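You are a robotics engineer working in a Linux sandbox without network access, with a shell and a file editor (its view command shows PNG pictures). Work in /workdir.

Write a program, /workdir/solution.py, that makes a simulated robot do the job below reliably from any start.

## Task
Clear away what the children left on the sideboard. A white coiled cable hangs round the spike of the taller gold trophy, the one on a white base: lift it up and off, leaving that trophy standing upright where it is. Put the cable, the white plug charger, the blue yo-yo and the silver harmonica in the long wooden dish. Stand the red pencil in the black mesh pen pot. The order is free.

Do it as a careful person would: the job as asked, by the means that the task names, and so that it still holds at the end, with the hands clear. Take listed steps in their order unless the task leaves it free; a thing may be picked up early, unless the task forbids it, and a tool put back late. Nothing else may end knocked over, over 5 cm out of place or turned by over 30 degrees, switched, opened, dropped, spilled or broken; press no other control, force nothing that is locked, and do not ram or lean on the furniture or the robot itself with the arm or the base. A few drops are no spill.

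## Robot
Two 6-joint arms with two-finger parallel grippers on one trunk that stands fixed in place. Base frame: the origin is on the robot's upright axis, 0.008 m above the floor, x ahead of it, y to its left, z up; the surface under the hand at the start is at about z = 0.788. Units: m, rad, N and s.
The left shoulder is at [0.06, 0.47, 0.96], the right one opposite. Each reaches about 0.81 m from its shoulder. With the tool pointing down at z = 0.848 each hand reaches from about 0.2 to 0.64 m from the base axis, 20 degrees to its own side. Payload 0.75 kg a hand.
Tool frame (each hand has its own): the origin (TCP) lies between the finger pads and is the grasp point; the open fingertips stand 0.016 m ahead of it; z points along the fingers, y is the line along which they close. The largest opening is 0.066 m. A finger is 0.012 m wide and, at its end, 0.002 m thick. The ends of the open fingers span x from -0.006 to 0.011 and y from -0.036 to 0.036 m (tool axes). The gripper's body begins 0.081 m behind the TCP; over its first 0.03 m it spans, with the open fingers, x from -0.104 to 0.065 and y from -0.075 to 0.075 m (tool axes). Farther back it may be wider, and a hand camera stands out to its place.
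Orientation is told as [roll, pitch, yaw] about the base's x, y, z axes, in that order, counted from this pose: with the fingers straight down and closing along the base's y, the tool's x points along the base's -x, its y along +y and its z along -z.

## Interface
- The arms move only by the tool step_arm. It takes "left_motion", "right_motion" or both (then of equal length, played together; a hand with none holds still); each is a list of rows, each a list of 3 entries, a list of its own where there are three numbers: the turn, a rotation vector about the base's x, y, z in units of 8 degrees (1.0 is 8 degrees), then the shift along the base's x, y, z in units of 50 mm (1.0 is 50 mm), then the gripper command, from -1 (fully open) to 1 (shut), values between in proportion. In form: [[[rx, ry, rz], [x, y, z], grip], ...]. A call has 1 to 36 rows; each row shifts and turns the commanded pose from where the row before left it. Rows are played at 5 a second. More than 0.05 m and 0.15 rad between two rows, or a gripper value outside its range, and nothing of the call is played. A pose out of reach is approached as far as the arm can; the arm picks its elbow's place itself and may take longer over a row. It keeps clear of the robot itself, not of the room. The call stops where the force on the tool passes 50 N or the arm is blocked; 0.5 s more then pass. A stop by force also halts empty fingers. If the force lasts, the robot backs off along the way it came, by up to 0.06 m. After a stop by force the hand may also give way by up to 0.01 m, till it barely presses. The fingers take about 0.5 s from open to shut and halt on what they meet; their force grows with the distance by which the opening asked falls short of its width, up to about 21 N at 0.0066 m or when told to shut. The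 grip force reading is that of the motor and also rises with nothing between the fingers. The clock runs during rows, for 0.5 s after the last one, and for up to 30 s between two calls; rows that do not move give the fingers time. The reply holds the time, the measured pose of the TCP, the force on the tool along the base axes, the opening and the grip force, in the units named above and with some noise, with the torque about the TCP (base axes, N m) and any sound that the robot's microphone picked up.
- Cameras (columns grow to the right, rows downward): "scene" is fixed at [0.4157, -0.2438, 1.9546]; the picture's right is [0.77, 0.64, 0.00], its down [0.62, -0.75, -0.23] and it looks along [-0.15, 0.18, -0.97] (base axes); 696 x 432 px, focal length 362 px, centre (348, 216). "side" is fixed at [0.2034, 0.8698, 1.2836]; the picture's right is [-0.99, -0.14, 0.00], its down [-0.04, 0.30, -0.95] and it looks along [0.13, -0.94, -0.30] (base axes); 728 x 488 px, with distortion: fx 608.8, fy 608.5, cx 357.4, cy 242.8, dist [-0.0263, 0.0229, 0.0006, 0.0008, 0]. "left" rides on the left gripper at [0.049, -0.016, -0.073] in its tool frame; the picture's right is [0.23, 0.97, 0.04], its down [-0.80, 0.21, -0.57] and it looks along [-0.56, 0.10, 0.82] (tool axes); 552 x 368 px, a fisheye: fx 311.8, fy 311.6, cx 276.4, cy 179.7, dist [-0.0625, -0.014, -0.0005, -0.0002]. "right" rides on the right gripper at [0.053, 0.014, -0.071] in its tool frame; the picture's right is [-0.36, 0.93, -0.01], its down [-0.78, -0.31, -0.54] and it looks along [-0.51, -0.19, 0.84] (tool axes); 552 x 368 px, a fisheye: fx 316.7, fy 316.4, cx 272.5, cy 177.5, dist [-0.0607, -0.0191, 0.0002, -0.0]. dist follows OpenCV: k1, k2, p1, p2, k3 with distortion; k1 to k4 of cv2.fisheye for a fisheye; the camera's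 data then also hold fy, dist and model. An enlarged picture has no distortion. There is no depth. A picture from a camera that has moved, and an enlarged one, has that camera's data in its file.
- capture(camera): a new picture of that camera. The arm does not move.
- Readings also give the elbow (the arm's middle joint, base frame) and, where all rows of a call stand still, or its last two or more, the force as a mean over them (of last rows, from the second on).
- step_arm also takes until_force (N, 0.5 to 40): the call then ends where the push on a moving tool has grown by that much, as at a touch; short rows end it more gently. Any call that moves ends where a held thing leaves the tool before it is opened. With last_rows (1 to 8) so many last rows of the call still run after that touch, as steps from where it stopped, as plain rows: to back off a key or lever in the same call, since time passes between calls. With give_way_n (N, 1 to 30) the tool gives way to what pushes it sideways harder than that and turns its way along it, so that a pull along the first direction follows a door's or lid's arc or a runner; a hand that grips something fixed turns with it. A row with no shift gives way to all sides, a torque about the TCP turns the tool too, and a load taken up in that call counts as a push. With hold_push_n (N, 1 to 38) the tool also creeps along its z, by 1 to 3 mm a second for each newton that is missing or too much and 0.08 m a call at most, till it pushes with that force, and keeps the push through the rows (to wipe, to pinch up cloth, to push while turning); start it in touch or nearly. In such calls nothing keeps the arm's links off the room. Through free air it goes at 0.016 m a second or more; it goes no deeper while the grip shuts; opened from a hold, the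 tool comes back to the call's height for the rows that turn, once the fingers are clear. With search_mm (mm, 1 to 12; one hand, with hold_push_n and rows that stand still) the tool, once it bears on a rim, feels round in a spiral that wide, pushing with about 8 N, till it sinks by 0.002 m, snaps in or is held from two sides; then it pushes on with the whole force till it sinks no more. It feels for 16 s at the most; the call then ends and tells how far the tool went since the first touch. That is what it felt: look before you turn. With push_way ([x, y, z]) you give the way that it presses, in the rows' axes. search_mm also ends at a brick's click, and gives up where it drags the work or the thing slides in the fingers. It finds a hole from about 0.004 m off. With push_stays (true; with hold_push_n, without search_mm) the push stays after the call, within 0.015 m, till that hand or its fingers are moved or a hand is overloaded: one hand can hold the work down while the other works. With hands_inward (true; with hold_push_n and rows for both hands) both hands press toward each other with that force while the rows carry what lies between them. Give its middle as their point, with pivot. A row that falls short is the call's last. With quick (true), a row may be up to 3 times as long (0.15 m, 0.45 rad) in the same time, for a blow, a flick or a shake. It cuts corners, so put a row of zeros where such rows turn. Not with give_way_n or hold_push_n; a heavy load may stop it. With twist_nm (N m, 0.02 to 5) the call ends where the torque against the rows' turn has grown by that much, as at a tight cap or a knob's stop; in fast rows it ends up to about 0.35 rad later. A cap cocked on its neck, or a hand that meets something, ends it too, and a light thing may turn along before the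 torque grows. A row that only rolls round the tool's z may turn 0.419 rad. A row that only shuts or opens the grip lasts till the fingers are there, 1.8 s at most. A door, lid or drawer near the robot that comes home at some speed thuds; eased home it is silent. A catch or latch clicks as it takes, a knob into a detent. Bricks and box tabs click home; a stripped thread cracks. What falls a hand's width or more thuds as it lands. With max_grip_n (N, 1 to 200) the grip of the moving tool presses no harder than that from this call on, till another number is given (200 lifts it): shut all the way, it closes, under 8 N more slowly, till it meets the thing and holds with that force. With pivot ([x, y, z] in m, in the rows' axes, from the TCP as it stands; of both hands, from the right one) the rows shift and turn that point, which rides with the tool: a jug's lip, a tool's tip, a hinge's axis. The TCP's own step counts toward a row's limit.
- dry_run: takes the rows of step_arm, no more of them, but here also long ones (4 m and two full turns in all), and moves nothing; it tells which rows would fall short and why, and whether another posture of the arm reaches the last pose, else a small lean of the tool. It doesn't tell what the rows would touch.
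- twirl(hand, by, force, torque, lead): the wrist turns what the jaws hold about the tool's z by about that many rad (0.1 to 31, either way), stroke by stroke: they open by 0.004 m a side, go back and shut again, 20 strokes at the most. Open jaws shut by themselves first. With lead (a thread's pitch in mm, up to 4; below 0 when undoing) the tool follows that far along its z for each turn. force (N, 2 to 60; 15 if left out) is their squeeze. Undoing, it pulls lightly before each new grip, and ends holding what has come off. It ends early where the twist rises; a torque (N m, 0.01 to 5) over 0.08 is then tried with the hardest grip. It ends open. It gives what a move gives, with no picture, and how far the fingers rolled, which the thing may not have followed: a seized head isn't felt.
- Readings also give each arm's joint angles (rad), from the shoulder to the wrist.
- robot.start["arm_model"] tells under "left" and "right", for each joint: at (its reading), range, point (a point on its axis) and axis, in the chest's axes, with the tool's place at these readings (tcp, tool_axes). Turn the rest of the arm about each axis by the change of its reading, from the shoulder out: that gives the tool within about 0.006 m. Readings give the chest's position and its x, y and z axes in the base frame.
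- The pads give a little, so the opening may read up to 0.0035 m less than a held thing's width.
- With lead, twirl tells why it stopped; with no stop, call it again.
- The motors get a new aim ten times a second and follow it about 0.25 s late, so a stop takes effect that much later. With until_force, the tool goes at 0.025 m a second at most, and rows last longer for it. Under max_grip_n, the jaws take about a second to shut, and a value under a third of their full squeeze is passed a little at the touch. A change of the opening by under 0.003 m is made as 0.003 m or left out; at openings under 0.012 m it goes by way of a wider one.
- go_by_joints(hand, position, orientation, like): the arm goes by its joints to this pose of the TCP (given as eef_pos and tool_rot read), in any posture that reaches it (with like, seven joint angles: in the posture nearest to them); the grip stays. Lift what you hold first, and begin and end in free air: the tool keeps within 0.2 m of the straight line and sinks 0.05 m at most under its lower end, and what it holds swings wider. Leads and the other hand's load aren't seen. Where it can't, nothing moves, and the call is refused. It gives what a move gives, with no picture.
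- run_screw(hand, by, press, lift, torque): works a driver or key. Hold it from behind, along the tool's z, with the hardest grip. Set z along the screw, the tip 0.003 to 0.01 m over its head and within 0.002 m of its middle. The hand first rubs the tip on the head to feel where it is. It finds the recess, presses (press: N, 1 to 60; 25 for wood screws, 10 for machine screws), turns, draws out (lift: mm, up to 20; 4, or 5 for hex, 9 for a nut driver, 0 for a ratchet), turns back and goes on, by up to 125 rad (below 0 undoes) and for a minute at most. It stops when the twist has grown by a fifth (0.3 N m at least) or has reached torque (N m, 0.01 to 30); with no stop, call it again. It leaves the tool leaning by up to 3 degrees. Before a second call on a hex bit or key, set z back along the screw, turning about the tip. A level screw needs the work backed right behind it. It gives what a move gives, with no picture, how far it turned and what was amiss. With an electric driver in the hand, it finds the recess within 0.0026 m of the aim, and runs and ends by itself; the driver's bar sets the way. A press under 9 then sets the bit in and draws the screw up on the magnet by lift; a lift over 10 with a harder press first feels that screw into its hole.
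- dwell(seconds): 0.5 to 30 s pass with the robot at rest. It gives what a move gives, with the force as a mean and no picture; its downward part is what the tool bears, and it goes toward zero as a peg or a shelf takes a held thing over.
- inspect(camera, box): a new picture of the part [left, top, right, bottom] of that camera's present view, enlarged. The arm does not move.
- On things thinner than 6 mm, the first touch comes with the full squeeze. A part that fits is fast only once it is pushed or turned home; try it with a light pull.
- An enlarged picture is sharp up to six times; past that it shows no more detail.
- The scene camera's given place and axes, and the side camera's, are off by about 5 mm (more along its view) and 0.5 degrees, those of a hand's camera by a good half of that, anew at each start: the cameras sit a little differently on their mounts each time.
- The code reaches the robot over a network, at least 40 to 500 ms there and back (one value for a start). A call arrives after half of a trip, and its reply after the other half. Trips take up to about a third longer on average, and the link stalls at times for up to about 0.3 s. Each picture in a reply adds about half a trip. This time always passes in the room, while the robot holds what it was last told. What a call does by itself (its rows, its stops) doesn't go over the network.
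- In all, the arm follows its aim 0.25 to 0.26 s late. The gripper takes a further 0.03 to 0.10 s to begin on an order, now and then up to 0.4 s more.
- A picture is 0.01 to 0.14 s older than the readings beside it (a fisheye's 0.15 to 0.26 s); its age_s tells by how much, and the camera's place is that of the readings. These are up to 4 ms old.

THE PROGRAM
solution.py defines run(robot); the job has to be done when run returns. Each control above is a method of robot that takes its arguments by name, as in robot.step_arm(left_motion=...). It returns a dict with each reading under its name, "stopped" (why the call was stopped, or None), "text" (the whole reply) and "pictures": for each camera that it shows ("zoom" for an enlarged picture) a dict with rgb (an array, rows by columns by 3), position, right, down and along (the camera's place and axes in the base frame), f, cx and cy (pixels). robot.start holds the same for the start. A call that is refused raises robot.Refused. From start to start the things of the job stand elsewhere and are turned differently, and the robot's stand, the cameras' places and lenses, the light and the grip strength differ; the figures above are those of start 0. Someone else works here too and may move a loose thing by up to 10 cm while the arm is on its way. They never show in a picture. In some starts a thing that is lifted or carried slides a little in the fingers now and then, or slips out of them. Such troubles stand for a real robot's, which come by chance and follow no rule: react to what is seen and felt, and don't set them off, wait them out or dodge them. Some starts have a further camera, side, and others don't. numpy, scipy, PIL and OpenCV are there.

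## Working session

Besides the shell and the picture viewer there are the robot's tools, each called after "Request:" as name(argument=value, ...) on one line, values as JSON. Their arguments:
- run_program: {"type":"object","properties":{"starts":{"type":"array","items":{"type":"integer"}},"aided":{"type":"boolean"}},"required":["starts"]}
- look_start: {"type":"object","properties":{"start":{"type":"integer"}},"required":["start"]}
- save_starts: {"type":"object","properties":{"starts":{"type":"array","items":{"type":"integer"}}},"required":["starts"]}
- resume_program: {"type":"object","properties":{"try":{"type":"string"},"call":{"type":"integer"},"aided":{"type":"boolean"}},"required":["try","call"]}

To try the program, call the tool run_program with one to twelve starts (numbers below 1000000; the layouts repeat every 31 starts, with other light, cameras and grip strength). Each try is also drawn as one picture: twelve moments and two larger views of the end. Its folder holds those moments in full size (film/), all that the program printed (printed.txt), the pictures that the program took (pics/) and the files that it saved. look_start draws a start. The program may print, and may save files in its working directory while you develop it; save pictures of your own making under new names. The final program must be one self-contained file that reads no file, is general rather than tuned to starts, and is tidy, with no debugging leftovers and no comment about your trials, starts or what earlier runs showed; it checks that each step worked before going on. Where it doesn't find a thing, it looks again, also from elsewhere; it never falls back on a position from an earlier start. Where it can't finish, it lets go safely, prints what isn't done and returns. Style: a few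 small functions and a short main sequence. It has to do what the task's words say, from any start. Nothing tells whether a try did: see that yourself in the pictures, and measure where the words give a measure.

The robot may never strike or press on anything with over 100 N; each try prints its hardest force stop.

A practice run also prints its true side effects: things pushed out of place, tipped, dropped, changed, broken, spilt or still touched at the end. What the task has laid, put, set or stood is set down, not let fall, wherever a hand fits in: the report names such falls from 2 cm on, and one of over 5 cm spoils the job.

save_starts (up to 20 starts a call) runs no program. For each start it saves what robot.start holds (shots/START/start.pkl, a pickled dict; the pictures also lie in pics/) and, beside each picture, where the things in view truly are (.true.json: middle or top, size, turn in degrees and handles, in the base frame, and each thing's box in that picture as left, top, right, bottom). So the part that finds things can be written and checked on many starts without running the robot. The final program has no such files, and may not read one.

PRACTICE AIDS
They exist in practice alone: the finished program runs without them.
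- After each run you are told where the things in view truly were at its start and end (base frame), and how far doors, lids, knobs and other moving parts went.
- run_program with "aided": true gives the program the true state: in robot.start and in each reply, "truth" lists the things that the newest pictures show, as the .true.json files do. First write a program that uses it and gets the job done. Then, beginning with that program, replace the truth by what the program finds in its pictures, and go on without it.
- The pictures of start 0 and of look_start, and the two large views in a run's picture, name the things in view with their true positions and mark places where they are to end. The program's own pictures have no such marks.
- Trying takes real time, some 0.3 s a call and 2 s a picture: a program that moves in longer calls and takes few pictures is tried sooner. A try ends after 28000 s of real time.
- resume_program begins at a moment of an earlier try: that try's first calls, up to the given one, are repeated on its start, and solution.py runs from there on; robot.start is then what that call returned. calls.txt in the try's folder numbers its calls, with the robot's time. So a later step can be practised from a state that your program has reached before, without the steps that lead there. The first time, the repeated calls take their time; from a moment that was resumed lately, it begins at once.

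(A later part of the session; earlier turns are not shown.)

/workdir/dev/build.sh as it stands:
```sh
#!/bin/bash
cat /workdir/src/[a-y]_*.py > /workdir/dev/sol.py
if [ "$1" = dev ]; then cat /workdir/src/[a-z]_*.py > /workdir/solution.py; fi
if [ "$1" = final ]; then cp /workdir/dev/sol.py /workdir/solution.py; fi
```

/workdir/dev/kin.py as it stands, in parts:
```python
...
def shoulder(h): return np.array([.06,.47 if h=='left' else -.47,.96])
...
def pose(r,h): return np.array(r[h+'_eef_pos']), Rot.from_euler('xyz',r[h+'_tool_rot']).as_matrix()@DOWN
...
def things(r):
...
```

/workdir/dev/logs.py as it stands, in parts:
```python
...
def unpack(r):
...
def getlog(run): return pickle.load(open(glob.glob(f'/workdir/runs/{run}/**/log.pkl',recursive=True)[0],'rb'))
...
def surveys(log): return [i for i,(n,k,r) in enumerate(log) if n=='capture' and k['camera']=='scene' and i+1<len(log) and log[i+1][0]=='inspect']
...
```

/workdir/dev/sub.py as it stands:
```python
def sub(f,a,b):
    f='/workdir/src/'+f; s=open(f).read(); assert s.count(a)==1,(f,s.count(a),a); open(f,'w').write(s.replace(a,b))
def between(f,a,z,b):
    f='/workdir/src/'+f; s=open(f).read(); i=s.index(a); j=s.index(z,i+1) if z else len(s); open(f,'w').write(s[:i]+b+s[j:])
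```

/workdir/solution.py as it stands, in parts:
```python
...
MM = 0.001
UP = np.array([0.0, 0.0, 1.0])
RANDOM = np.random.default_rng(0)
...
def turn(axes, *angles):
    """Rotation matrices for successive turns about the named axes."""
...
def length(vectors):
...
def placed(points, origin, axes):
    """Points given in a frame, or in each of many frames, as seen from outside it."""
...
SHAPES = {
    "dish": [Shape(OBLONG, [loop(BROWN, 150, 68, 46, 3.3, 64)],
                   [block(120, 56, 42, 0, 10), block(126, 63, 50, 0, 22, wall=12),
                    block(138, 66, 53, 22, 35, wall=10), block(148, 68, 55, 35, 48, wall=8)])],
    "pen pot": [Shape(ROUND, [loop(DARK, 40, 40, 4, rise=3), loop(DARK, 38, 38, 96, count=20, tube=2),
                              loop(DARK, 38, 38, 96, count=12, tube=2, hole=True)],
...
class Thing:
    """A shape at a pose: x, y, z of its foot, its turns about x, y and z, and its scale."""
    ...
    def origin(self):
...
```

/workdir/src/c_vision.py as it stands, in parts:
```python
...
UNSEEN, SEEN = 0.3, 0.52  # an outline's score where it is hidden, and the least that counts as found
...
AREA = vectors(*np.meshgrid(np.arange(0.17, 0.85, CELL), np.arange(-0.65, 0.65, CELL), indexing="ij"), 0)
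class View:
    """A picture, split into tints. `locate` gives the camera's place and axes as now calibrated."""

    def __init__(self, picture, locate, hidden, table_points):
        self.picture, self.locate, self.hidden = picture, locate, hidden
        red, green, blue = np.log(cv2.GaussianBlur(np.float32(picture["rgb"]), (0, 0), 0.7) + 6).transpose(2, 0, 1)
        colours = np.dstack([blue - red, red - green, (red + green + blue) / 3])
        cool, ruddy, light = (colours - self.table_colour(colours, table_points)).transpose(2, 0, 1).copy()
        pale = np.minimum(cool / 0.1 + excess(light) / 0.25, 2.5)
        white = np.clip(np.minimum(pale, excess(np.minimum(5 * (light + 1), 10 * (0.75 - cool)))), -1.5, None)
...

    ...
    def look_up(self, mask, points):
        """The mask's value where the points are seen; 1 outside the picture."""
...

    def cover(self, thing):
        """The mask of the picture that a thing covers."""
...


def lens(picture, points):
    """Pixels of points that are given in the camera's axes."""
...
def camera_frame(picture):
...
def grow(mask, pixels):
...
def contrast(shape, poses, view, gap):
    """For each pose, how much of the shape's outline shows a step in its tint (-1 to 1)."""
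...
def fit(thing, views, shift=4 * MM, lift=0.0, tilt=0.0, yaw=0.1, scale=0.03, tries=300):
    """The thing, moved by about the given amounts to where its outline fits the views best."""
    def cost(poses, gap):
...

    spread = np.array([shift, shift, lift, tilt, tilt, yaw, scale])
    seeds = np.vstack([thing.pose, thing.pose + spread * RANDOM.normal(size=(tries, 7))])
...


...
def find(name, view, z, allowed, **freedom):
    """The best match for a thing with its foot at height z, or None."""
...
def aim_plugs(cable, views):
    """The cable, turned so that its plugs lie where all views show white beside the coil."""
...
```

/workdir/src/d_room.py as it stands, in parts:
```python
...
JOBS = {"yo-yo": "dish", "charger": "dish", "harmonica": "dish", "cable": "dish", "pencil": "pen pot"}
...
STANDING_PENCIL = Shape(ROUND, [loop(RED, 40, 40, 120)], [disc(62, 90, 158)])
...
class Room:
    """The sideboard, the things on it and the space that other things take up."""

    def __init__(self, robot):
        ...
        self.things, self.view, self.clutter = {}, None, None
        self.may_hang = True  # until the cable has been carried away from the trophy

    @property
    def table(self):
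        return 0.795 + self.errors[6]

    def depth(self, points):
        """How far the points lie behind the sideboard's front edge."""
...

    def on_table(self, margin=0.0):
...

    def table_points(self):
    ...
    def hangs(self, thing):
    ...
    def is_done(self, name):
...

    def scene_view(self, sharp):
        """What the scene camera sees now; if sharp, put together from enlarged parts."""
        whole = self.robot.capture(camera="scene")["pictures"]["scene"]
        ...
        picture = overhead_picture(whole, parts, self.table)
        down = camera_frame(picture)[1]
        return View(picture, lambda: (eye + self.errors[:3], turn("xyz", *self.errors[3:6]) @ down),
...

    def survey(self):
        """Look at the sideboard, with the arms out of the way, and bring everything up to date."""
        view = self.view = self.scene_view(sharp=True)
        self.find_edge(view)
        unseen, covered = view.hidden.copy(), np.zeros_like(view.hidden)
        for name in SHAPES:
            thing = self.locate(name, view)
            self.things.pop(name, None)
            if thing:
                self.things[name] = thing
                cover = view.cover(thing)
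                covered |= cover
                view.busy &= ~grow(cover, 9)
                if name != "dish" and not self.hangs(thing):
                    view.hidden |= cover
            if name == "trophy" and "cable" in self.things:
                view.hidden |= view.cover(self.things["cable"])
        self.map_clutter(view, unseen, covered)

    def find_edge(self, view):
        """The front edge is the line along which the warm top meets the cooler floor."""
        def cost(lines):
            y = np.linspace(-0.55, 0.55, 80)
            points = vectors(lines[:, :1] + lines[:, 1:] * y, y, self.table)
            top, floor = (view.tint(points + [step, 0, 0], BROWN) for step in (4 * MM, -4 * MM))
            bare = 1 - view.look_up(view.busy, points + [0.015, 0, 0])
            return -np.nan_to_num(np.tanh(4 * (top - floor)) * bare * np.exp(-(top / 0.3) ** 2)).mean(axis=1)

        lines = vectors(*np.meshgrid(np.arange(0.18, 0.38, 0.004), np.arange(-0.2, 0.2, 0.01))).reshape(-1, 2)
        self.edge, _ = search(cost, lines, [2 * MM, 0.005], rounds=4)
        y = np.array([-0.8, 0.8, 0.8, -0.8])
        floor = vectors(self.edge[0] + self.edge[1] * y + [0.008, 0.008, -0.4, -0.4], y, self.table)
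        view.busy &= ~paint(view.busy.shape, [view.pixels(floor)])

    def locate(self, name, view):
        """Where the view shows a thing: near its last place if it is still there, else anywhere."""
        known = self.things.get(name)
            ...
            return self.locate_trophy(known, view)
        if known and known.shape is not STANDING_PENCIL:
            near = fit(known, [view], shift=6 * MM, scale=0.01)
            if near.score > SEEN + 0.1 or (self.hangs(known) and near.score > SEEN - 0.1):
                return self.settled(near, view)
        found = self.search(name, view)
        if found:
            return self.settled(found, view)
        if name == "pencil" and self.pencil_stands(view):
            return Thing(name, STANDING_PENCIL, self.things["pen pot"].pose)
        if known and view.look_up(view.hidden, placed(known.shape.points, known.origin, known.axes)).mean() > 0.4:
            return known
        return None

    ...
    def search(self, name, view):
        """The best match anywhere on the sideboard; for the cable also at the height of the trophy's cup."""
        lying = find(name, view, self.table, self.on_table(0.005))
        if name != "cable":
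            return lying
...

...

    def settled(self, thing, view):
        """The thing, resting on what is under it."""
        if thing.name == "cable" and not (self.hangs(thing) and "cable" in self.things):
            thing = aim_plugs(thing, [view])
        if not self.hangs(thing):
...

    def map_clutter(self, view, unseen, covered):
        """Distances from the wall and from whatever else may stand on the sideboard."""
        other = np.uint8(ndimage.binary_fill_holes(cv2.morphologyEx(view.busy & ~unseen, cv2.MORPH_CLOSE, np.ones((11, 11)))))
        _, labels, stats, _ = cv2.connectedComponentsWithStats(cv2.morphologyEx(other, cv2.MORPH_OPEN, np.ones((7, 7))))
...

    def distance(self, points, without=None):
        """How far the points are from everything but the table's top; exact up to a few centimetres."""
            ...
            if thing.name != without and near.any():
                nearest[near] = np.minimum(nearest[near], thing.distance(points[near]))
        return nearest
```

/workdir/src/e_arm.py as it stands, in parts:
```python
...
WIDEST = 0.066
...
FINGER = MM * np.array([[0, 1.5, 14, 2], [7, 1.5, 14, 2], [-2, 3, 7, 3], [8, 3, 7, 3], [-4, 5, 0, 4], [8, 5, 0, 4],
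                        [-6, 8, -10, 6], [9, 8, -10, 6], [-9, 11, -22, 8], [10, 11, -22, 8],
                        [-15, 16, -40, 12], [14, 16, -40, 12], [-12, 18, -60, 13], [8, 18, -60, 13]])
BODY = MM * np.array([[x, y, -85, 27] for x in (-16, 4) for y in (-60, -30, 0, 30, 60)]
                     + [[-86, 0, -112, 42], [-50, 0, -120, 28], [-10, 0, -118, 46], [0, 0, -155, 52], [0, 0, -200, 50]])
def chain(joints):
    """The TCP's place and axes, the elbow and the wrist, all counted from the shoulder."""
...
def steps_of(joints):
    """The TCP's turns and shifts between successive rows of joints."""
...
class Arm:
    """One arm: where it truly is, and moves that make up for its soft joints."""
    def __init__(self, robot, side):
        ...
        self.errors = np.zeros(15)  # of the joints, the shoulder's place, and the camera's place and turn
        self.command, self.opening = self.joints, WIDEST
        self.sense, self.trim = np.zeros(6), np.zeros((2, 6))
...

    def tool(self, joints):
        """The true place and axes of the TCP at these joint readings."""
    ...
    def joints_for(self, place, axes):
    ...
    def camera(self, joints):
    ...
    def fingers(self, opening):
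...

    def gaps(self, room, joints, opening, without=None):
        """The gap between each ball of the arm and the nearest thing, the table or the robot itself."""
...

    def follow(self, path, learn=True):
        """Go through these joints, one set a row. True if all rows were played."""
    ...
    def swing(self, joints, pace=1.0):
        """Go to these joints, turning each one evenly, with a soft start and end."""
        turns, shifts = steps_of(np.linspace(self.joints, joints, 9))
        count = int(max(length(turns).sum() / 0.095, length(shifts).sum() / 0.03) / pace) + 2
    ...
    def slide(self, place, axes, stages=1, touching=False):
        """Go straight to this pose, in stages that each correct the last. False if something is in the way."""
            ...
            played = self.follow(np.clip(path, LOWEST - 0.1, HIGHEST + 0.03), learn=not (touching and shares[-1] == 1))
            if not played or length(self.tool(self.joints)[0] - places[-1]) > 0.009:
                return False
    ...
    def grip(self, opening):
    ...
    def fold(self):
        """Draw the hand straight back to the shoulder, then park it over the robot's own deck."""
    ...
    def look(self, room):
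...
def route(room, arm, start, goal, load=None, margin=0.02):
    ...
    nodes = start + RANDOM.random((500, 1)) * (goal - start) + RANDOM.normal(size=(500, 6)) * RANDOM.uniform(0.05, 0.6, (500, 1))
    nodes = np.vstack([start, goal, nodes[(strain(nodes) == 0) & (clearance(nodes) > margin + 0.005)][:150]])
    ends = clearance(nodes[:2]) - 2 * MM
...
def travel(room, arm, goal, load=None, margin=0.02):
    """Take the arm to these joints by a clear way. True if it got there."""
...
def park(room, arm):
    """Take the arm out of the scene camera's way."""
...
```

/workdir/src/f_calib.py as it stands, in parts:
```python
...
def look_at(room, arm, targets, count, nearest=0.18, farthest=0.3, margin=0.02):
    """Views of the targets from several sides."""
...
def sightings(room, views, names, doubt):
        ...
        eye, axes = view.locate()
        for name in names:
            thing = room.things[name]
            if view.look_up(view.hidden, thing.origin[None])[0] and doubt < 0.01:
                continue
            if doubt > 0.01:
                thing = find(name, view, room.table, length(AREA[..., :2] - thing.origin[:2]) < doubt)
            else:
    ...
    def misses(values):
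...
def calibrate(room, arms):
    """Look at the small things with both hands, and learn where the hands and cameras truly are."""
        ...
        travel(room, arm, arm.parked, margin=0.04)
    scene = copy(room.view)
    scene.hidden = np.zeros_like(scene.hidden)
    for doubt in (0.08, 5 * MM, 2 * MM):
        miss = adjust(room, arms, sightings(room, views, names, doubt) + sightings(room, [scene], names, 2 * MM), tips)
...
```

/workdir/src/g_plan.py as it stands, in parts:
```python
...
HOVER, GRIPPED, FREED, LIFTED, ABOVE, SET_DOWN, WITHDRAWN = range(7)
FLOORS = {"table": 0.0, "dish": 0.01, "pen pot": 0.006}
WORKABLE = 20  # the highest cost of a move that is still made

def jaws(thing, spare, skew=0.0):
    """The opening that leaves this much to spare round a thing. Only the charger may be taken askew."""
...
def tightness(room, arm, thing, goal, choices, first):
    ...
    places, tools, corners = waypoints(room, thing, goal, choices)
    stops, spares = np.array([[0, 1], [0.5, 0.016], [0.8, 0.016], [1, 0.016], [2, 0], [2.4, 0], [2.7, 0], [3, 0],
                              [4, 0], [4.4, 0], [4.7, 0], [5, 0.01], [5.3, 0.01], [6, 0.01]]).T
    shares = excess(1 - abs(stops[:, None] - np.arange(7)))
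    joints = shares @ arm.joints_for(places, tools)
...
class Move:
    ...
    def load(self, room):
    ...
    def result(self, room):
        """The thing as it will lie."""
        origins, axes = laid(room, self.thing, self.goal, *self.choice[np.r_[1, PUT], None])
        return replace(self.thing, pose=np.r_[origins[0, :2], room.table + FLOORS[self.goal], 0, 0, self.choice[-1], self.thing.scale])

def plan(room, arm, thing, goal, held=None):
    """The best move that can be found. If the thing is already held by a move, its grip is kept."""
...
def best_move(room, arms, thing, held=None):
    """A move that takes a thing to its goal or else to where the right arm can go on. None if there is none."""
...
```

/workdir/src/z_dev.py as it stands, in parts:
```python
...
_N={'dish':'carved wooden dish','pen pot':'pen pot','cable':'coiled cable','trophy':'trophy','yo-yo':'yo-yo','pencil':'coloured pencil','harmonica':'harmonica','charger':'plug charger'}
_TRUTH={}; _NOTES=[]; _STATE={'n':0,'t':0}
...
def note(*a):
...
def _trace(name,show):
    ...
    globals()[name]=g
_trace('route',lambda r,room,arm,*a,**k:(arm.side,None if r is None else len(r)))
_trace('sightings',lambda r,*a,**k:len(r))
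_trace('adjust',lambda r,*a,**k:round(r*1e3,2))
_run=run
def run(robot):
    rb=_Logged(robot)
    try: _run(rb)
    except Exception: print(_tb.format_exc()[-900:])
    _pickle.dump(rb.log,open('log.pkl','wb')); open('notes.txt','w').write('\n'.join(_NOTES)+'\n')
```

```bash
cd /workdir; cat > src/h_main.py <<'EOF'
# ---------------------------------------------------------------- Doing the job

def study_trophy(room, arm):
    """Look at the trophy and the cable from several sides, to learn how high and how askew the coil hangs."""
    cable, trophy = room.things["cable"], room.things["trophy"]
    views = look_at(room, arm, [cable.origin, cable.origin - 0.06 * UP], 3, 0.17, 0.26) + [room.view.uncovered()]
    room.things["trophy"] = fit(trophy, views, shift=8 * MM, yaw=0.6, tries=2000)
    room.things["cable"] = aim_plugs(fit(cable, views, shift=7 * MM, lift=8 * MM, tilt=0.3, tries=6000), views)
    room.studied = len(views) > 1


def look_for(room, arms, name):
    """Search with the hand cameras, above all where tall things hide the sideboard from the scene camera."""
    points = room.table_points()[::40]
    points = points[abs(points[:, 1]) < 0.45]
    hidden = points[room.view.look_up(room.view.hidden, points) > 0]
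    for arm in arms:
        views = look_at(room, arm, np.vstack([RANDOM.permutation(part)[:20] for part in (points, hidden)]), 3, 0.22, 0.35)
        park(room, arm)
        for view in views:
            found = find(name, view, room.table, room.on_table(0.005))
            if found and sum(fit(found, [other]).score > SEEN for other in views) > 1:
                room.things[name] = room.settled(fit(found, views), views)
                return


def holds(arm, thing):
    return 0.3 * thing.shape.width < arm.width < WIDEST - MM


def pick_up(room, move):
    """Look at the thing from close by, grip it and lift it. True if the hand then holds it."""
    arm, expected = move.arm, move.thing
    arm.grip(WIDEST)
    if not travel(room, arm, arm.joints_for(*move.poses(room)[HOVER])):
        return False
    move.thing = fit(expected, [arm.look(room)], scale=0.005)
    if move.thing.score < SEEN - 0.07 or length(move.thing.origin - expected.origin) > 0.014:
        room.missed(expected)
        return False
    poses, opening = move.poses(room), jaws(expected, SPARE, move.choice[4])
    arm.grip(opening)
    if arm.slide(*poses[GRIPPED], stages=4, touching=True):
        arm.grip(0)
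        if holds(arm, expected):
            arm.slide(*poses[FREED])
            arm.slide(*poses[LIFTED], stages=3 if room.hangs(expected) else 1)
            return holds(arm, expected)
    arm.grip(opening)
    arm.slide(*poses[HOVER])
    return False


def set_down(room, move):
    """Carry the held thing to its place, lower it and let go. If the place is no longer good, choose anew."""
    arm = move.arm
    for attempt in range(5):
        poses = move.poses(room)
        arrived = travel(room, arm, arm.joints_for(*poses[ABOVE]), move.load(room))
        if arrived and (move.goal == "table" or room.still_there(move.goal, arm)):
            if arm.slide(*poses[SET_DOWN], stages=4, touching=True) or arm.place[2] < poses[SET_DOWN][0][2] + 0.015:
                arm.grip(arm.width + SPARE)
                arm.slide(*poses[WITHDRAWN])
                room.things[move.thing.name] = move.result(room)
                return True
            arm.slide(*poses[ABOVE])
        if not holds(arm, move.thing):
            return False
        move = attempt < 2 and best_move(room, [arm], move.thing, move) or plan(room, arm, move.thing, "table", move)
    return False


def next_move(room, arms, name):
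    """Find the thing and its goal, looking from elsewhere if need be, and plan its move."""
    for needed in (name, JOBS[name]):
        if needed not in room.things:
            look_for(room, arms, needed)
        if needed not in room.things:
            return None
    return best_move(room, arms, room.things[name])


def carry_out(room, move):
    """Make the move and take the hand away again. True if the thing was set down."""
    lifted_off = pick_up(room, move)
    done = lifted_off and set_down(room, move)
    if room.hangs(move.thing):
        room.may_hang, room.studied = not done, False
    park(room, move.arm)
    return done


def run(robot):
    room, arms = Room(robot), [Arm(robot, "left"), Arm(robot, "right")]
    for arm in arms:
        arm.fold()
    room.survey()
    calibrate(room, arms)
    room.survey()
    setbacks = dict.fromkeys(JOBS, 0.0)
    while waiting := [name for name in JOBS if not room.is_done(name) and setbacks[name] < 6]:
        if "cable" in room.things and room.hangs(room.things["cable"]) and not room.studied:
            study_trophy(room, arms[0])
            park(room, arms[0])
        name = min(waiting, key=lambda each: int(setbacks[each]))
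        move = next_move(room, arms, name)
        setbacks[name] += 0.3 if move and carry_out(room, move) else 1
        if move:
            room.survey()
    for name, goal in JOBS.items():
        if not room.is_done(name):
            print(f"Not done: the {name} is not in the {goal}.")
EOF
cd dev; python - <<'EOF'
from sub import *
sub('c_vision.py','''    def cover(self, thing):''','''    def uncovered(self):
        """The view without the parts hidden that things found in it cover."""
        view = copy(self)
        view.hidden = self.blind
        return view

    def cover(self, thing):''')
sub('c_vision.py','self.picture, self.locate, self.hidden = picture, locate, hidden','self.picture, self.locate, self.blind, self.hidden = picture, locate, blind, blind.copy()')
sub('c_vision.py','def __init__(self, picture, locate, hidden, table_points):','def __init__(self, picture, locate, blind, table_points):')
sub('c_vision.py','lift, tilt, tilt, yaw, scale])','lift, tilt, tilt, yaw * (thing.name != "cable"), scale])')
sub('f_calib.py','''    scene = copy(room.view)
    scene.hidden = np.zeros_like(scene.hidden)
''','''    scene = room.view.uncovered()
''')
sub('f_calib.py','''        for name in names:
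            room.things[name].pose[2] = room.table
            room.things[name] = fit(room.things[name], [scene], shift=8 * MM, tries=1000)
    return miss
''','''        for name in names:
            room.things[name].pose[2] = room.table
            room.things[name] = fit(room.things[name], [scene], shift=8 * MM, tries=1000)
    room.things = {name: room.things[name] for name in names}
    return miss
''')
sub('d_room.py','''        self.may_hang = True  # until the cable has been carried away from the trophy
''','''        self.may_hang, self.studied = True, False  # whether the cable can be on the trophy, and is known closely there
        self.misses = []  # things that a hand's camera did not find where the scene camera showed them
''')
between('d_room.py','    def survey(self):','    def find_edge','''    def survey(self):
        """Look at the sideboard, with the arms out of the way, and bring everything up to date."""
        view = self.view = self.scene_view(sharp=True)
        self.find_edge(view)
        self.update(view)
        self.map_clutter(view)

    def update(self, view):
        for name in SHAPES:
            thing = self.locate(name, view)
            self.things.pop(name, None)
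            if thing:
                self.things[name] = thing
                view.busy &= ~grow(view.cover(thing), 9)
                if name != "dish" and not self.hangs(thing):
                    view.hidden |= view.cover(thing)
            if name == "trophy" and "cable" in self.things:
                view.hidden |= view.cover(self.things["cable"])

    def still_there(self, name, arm):
        """Whether the dish or pot is where it was, seen past the arm above it. If not, all is looked for anew."""
        known, views = self.things[name], [self.scene_view(False, arm), arm.look(self)]
        matches = [fit(known, views, shift=shift, scale=0, tries=3000) for shift in (2 * MM, 0.05)]
        here, best = sum(contrast(known.shape, np.array([match.pose for match in matches]), view, 3 * MM) for view in views)
        if best < here + 0.15 and length(matches[0].origin - known.origin) < 0.008:
            return True
        self.things[name] = moved = matches[int(best > here)]
        self.update(self.scene_view(True, arm))
        self.things[name] = moved
        return length(moved.origin - known.origin) < 0.008

    def missed(self, thing):
        self.misses.append(thing)
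        del self.things[thing.name]

''')
sub('d_room.py','''    def scene_view(self, sharp):
        """What the scene camera sees now; if sharp, put together from enlarged parts."""''','''    def scene_view(self, sharp, arm=None):
        """What the scene camera sees now, past the arm if one is out; if sharp, put together from enlarged parts."""''')
between('d_room.py','        down = camera_frame(picture)[1]','    def survey','''        down, blind = camera_frame(picture)[1], grow(picture["rgb"].max(axis=2) == 0, 5)
        for middle, radius in zip(*arm.balls(arm.joints, arm.width)) if arm else ():
            pixel, size = lens(picture, (middle - eye) @ down), (radius + 0.012) * picture["f"] / (eye - middle)[2]
            cv2.circle(blind, pixel.astype(int), int(size), 1, -1)
        return View(picture, lambda: (eye + self.errors[:3], turn("xyz", *self.errors[3:6]) @ down), blind, self.table_points())

''')
between('d_room.py','        if known and known.shape is not STANDING_PENCIL:','        if name == "pencil" and self.pencil_stands','''        if known and known.shape is not STANDING_PENCIL:
            near = fit(known, [view], shift=6 * MM, scale=0.01)
            if self.hangs(known) and near.score > SEEN - 0.1 and length(near.origin - known.origin) < 0.008:
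                return known
            if not self.hangs(known) and near.score > SEEN + 0.05:
                return self.settled(near, [view])
        found = self.search(name, view)
        if found:
            self.studied &= name != "cable"
            return self.settled(found, [view])
''')
sub('d_room.py','''        lying = find(name, view, self.table, self.on_table(0.005))
''','''        doubts = sum(length(AREA[..., :2] - miss.origin[:2]) < 0.04 for miss in self.misses if miss.name == name)
        lying = find(name, view, self.table, self.on_table(0.005) & (doubts < 2))
''')
sub('d_room.py','''    def settled(self, thing, view):
        """The thing, resting on what is under it."""
        if thing.name == "cable" and not (self.hangs(thing) and "cable" in self.things):
            thing = aim_plugs(thing, [view])''','''    def settled(self, thing, views):
        """The thing, resting on what is under it."""
        if thing.name == "cable":
            thing = aim_plugs(thing, views)''')
sub('d_room.py','''    def map_clutter(self, view, unseen, covered):
        """Distances from the wall and from whatever else may stand on the sideboard."""
''','''    def map_clutter(self, view):
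        """Distances from the wall and from whatever else may stand on the sideboard."""
        unseen = view.blind
        covered = np.any([unseen, *(view.cover(self.things[name]) for name in {"trophy", "cable"} & set(self.things))], axis=0)
''')
sub('d_room.py','''                nearest[near] = np.minimum(nearest[near], thing.distance(points[near]))''','''                doubt = 0.025 if self.hangs(thing) and not self.studied else 0
                nearest[near] = np.minimum(nearest[near], thing.distance(points[near]) - doubt)''')
between('e_arm.py','    def gaps(self','    def follow','''    def balls(self, joints, opening):
        """Middles and radii of balls that fill the fingers, the gripper, its camera and the arm."""
        place, axes, elbow, wrist = chain(joints + self.errors[:6])
        body = np.vstack([BODY, np.r_[self.mount[0] - 0.005 * self.mount[1][:, 2], 0.017]])
        links = [elbow + share * (wrist - elbow) for share in np.arange(0, 0.9, 0.11)] + [0.6 * elbow, 0.8 * elbow]
        middles = np.concatenate([placed(self.fingers(opening), place, axes), placed(body[:, :3], place, axes),
                                  np.stack(links, axis=-2)], axis=-2)
        return middles + self.shoulder + self.errors[6:9], np.r_[FINGER[:, 3], FINGER[:, 3], body[:, 3], [0.042] * len(links)]

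    def gaps(self, room, joints, opening, without=None):
        """The gap between each of those balls and the nearest thing, the table or the robot itself."""
        points, radii = self.balls(joints, opening)
        x, y, z = np.moveaxis(points, -1, 0)
        table = z - room.table + np.where(radii < 7 * MM, 0.012, 0)  # fingertips may touch it
        trunk = np.maximum(x - 0.18, np.minimum(z - 0.87, self.sign * y + 0.12))
        base = np.maximum(length(points[..., :2] - self.shoulder[:2]) - 0.09, z - 1.0)
        return np.minimum.reduce([room.distance(points, without), table, trunk, base]) - radii

''')
sub('e_arm.py','''    def tool(self, joints):''','''    @property
    def place(self):
        return self.tool(self.joints)[0]

    def tool(self, joints):''')
sub('e_arm.py','length(self.tool(self.joints)[0] - places[-1])','length(self.place - places[-1])')
sub('e_arm.py','self.command, self.opening = self.joints, WIDEST','self.command, self.opening, self.trail = self.joints, WIDEST, []')
sub('e_arm.py','''        turns, shifts = steps_of(np.linspace(self.joints, joints, 9))''','''        self.trail.append(self.joints)
        turns, shifts = steps_of(np.linspace(self.joints, joints, 9))''')
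sub('e_arm.py','''    nodes = np.vstack([start, goal, nodes[''','''    nodes = np.vstack([start, goal, *arm.trail[-12:], nodes[''')
sub('g_plan.py','''WORKABLE = 20''','''SPARE = 0.014  # by how much the jaws open wider than the thing
WORKABLE = 20''')
between('g_plan.py','    stops, spares = ','    shares = ','''    stops, spares = np.array([[0, 1], [0.5, SPARE], [0.8, SPARE], [1, SPARE], [2, 0], [2.4, 0], [2.7, 0], [3, 0],
                              [4, 0], [4.4, 0], [4.7, 0], [5, SPARE], [5.3, SPARE], [6, SPARE]]).T
''')
sub('g_plan.py','''        return replace(self.thing, pose=np.r_[origins''','''        if self.goal == "pen pot":
            return Thing("pencil", STANDING_PENCIL, room.things["pen pot"].pose)
        return replace(self.thing, pose=np.r_[origins''')
between('z_dev.py',"_trace('route'","_run=run",'''_trace('route',lambda r,room,arm,*a,**k:(arm.side,None if r is None else len(r)))
_trace('adjust',lambda r,room,arms,seen,t:(len(seen),round(r*1e3,2)))
_trace('plan',lambda m,*a,**k:'%s %s %s %.1f'%(m.arm.side,m.thing.name,m.goal,m.cost))
for _n in('pick_up','set_down','look_for','study_trophy','calibrate'): _trace(_n,lambda r,*a,**k:r)
_SNAP=[]; _ARMS=[]
def _th(t): return (t.name,-1 if t.shape is STANDING_PENCIL else SHAPES[t.name].index(t.shape),t.pose.copy(),t.score)
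def _snap(tag,room,**k):
    _SNAP.append(dict(tag=tag,n=_STATE['n'],errors=room.errors.copy(),edge=room.edge.copy(),things=[_th(t) for t in room.things.values()],arms=[a.errors.copy() for a in _ARMS],flags=(room.may_hang,room.studied),clutter=np.packbits(room.clutter<0),**k))
def _method(cls,name,after):
    f=getattr(cls,name)
    def g(s,*a,**k):
        r=f(s,*a,**k); after(r,s,*a,**k); return r
    setattr(cls,name,g)
def _state(room):
    line=''
    for n in SHAPES:
        t=room.things.get(n)
        if t is None: line+=' |%s NONE'%n; continue
        line+=' |%s%s %.2f'%(n[:4],'*' if n in JOBS and room.is_done(n) else '',t.score)
        if _N[n] in _TRUTH: line+=' %.0f %.0f'%tuple(((t.origin+t.axes[:,0]*{'pencil':.008,'charger':.007}.get(n,0))[:2]-_TRUTH[_N[n]]['centre'][:2])*1e3)
    return line
_method(Arm,'__init__',lambda r,s,*a:_ARMS.append(s))
_method(Room,'survey',lambda r,s:(note('SURVEY',_state(s)),_snap('survey',s)))
_method(Room,'still_there',lambda r,s,n,a:(note('still_there',n,r),_snap('still',s)))
_method(Room,'missed',lambda r,s,t:note('MISSED',t.name))
_method(Arm,'slide',lambda r,s,p,R,**k:note('  slide',r,(s.place-p)*1e3,np.array(s.reply[s.side+'_wrist_force']),'w %.1f'%(s.width*1e3)))
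_method(Arm,'grip',lambda r,s,o:note('  grip %.1f -> %.1f'%(o*1e3,s.width*1e3)))
_co=carry_out; _SUM=[]
def carry_out(room,move):
    t=move.thing; note('MOVE',move.arm.side,t.name,move.goal,'%.1f'%move.cost,np.round(move.choice,2).tolist())
    _snap('move',room,move=(move.arm.side,_th(t),move.goal,move.choice.copy(),move.cost))
    r=_co(room,move); note('END',r,'hover fix',(move.thing.origin-t.origin)*1e3,'%.2f'%move.thing.score); _snap('end',room,seen=_th(move.thing))
    _SUM.append('%s:%s>%s%s'%(move.arm.side[0],t.name[:3],move.goal[:3],'' if r else ' FAIL')); return r
''')
sub('z_dev.py',"    _pickle.dump(rb.log,","    print(' '.join(_SUM)); _pickle.dump(_SNAP,open('snap.pkl','wb')); _pickle.dump(rb.log,")
EOF
./build.sh dev; python -c "import ast;ast.parse(open('/workdir/solution.py').read())"; python -m pyflakes ../solution.py 2>&1 | head
```

```text
python3.13: No module named pyflakes
```

```bash
cd /workdir/dev; cat > smoke.py <<'EOF'
import sys,os; sys.path.insert(0,'/workdir'); 
from logs import getlog,unpack,surveys
import solution as S, numpy as np
from scipy.spatial.transform import Rotation as Rot
os.chdir('/tmp')
log=getlog('007_start0'); i=surveys(log)[0]; parts=[unpack(l[2])['pictures']['zoom'] for l in log[i+1:i+12] if l[0]=='inspect']
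op=S.overhead_picture; S.overhead_picture=lambda w,p,t:op(w,parts,t)
class F:
    class Refused(Exception): pass
    def __init__(s): s.start=unpack(log[0][2]); s.r={k:v for k,v in s.start.items() if k!='pictures'}; s.r['text']=''; s.r['stopped']=None; s.n=0
    def step_arm(s,**k):
        for key,rows in k.items():
            if not key.endswith('motion'): continue
            h=key[:-7]; s.r=dict(s.r)
            for w,d,g in rows:
                assert np.linalg.norm(w)*np.radians(8)<=.15 and np.linalg.norm(d)<=1 and abs(g)<=1
                s.r[h+'_eef_pos']=list(np.add(s.r[h+'_eef_pos'],np.multiply(d,.05))); s.r[h+'_tool_rot']=list((Rot.from_rotvec(np.radians(8)*np.array(w))*Rot.from_euler('xyz',s.r[h+'_tool_rot'])).as_euler('xyz')); s.r[h+'_gripper_width']=max((1-g)*.033,.02)
        return s.r
    def dwell(s,**k): return s.r
    def go_by_joints(s,**k): return s.r
    def capture(s,camera):
        s.n+=camera=='scene'
        if s.n>9: raise Exception('enough')
        return dict(text='',pictures={camera:unpack(log[i][2])['pictures']['scene'] if camera=='scene' else s.start['pictures'][camera]})
    def inspect(s,**k): return dict(text='',pictures={'zoom':parts[0]})
S.lead=lambda j,s:0
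S.calibrate=lambda *a:0
f=S.fit; S.fit=lambda t,v,**k:(f(t,v,**k) if all('dist' not in x.picture for x in v) else S.replace(t,score=.9))
S.run(F()); print(open('notes.txt').read()[:3000])
EOF
python smoke.py
```

```text
Traceback (most recent call last):
  File "/workdir/solution.py", line 1299, in run
    try: _run(rb)
         ~~~~^^^^
  File "/workdir/solution.py", line 1217, in run
    room.survey()
    ~~~~~~~~~~~^^
  File "/workdir/solution.py", line 1274, in g
    r=f(s,*a,**k); after(r,s,*a,**k); return r
  File "/workdir/solution.py", line 455, in survey
    view = self.view = self.scene_view(sharp=True)
                       ~~~~~~~~~~~~~~~^^^^^^^^^^^^
  File "/workdir/solution.py", line 436, in scene_view
    whole = self.robot.capture(camera="scene")["pictures"]["scene"]
            ~~~~~~~~~~~~~~~~~~^^^^^^^^^^^^^^^^
  File "/workdir/solution.py", line 1243, in call
    r=getattr(s._r,name)(**kw); s.log.append((name,kw,s._pack(r))); _see(r)
  File "/workdir/dev/smoke.py", line 23, in capture
    if s.n>9: raise Exception('enough')
              ^^^^^^^^^^^^^^^^^^^^^^^^^
Exception: enough

r:yo->dis r:yo->dis r:yo->dis r:yo->dis
[11 0.0] SURVEY  |dish 0.89 5 0 |pen  0.57 8 0 |cabl 0.87 2 16 |trop 0.48 5 -3 |yo-y 0.91 5 -2 |penc 0.90 7 -1 |harm 0.92 5 -2 |char 0.87 6 -1
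[18 0.0] SURVEY  |dish 0.89 5 0 |pen  0.57 8 1 |cabl 0.87 2 16 |trop 0.48 5 -3 |yo-y 0.91 5 -2 |penc 0.90 7 -1 |harm 0.91 5 -2 |char 0.87 6 -1
[18 0.0] route ('left', 1) cpu 0.0
[21 0.0] route ('left', 2) cpu 0.0
[25 0.0] route ('left', 2) cpu 0.2
[29 0.0] study_trophy None cpu 0.4
[29 0.0] route ('left', 1) cpu 0.0
[30 0.0] plan left yo-yo dish 23.2 cpu 1.4
[30 0.0] plan right yo-yo dish 1.6 cpu 1.4
[30 0.0] MOVE right yo-yo dish 1.6 [0.63, 0.04, 0.17, 0.05, 0.0, 0.08, 0.0, -0.02, 0.08, 0.54, -0.03, -0.42, 0.01, 0.01, -0.42]
[31 0.0]   grip 66.0 -> 66.0
[31 0.0] route ('right', 1) cpu 0.0
[35 0.0]   grip 66.0 -> 66.0
[39 0.0]   slide True [ 0.  0. -0.] [0.9 0.3 0.2] w 66.0
[40 0.0]   grip 0.0 -> 20.0
[41 0.0]   slide True [-0. -0. -0.] [0.9 0.3 0.2] w 20.0
[42 0.0]   slide True [ 0. -0. -0.] [0.9 0.3 0.2] w 20.0
[42 0.0] pick_up True cpu 0.1
[42 0.0] route ('right', 1) cpu 0.0
[46 0.0] still_there dish True
[50 0.0]   slide True [0. 0. 0.] [0.9 0.3 0.2] w 20.0
[51 0.0]   grip 34.0 -> 34.0
[52 0.0]   slide True [0. 0. 0.] [0.9 0.3 0.2] w 34.0
[52 0.0] set_down True cpu 0.3
[52 0.0] route ('right', 1) cpu 0.0
[53 0.0] END True hover fix [0. 0. 0.] 0.90
[60 0.0] SURVEY  |dish 0.89 5 0 |pen  0.57 7 1 |cabl 0.90 2 16 |trop 0.90 5 -3 |yo-y 0.91 5 -2 |penc 0.90 7 -1 |harm 0.91 5 -2 |char 0.86 6 -1
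[60 0.0] plan left yo-yo dish 12.1 cpu 1.5
[60 0.0] plan right yo-yo dish 1.6 cpu 1.4
[60 0.0] MOVE right yo-yo dish 1.6 [-2.79, -0.02, 0.34, -0.03, -0.0, 0.06, -0.05, 0.05, 0.01, 0.59, 0.01, -0.47, -0.0, -0.05, -1.63]
[61 0.0]   grip 66.0 -> 66.0
[61 0.0] route ('right', 1) cpu 0.0
[65 0.0]   grip 66.0 -> 66.0
[69 0.0]   slide True [0. 0. 0.] [0.9 0.3 0.2] w 66.0
[70 0.0]   grip 0.0 -> 20.0
[71 0.0]   slide True [ 0.  0. -0.] [0.9 0.3 0.2] w 20.0
[72 0.0]   slide True [0. 0. 0.] [0.9 0.3 0.2] w 20.0
[72 0.0] pick_up True cpu 0.1
[72 0.0] route ('right', 1) cpu 0.0
[76 0.0] still_there dish True
[80 0.0]   slide True [ 0. -0. -0.] [0.9 0.3 0.2] w 20.0
[81 0.0]   grip 34.0 -> 34.0
[82 0.0]   slide True [ 0. -0.  0.] [0.9 0.3 0.2] w 34.0
[82 0.0] set_down True cpu 0.3
[82 0.0] route ('right', 1) cpu 0.0
[83 0.0] END True hover fix [0. 0. 0.] 0.90
[90 0.0] SURVEY  |dish 0.89 5 0 |pen  0.54 5 -1 |cabl 0.90 2 16 |trop 0.90 5 -3 |yo-y 0.91 5 -2 |penc 0.90 7 -1 |harm 0.91 5 -2 |char 0.87 6 -1
[90 0.0] plan left yo-yo dish 11.2 cpu 1.5
[90 0.0] plan right yo-yo dish 1.6 cpu 1.4
[90 0.0] MOVE right yo-yo dish 1.6 [-1.02, 0.03, -0.26, 0.08, -0.0, -0.04, -0.04, 0.05, -0.01, 0.62, -0.01, -0.78, -0.01, -0.03, -0.33]
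[91 0.0]   grip 66.0 -> 66.0
[91 0.0] route ('right', 1) cpu 0.0
[95 0.0]   grip 66.0 -> 66.0
[99 0.0]   slide True [-0. -0. -0.] [0.9 0.3 0.2] w 66.0
[100 0.0]   grip 0.0 -> 20.0
[101 0.0]   slide True [0. 0. 0.] [0.9 0.3 0.2] w 20.0
[102 0.0]   slide True [0. 0. 0.] [0.9 0.3 0.2] w 20.0
[102 0.0] pick_up True cpu 0.1
```

```bash
cd /workdir/dev; python - <<'EOF'
from sub import *
sub('z_dev.py',"    t=move.thing; note('MOVE'","    if len(_SUM)>=10: raise Exception('dev cap')\n    t=move.thing; note('MOVE'")
sub('z_dev.py',"[-900:]","[-500:]")
EOF
./build.sh dev
```

```text
(no output)
```

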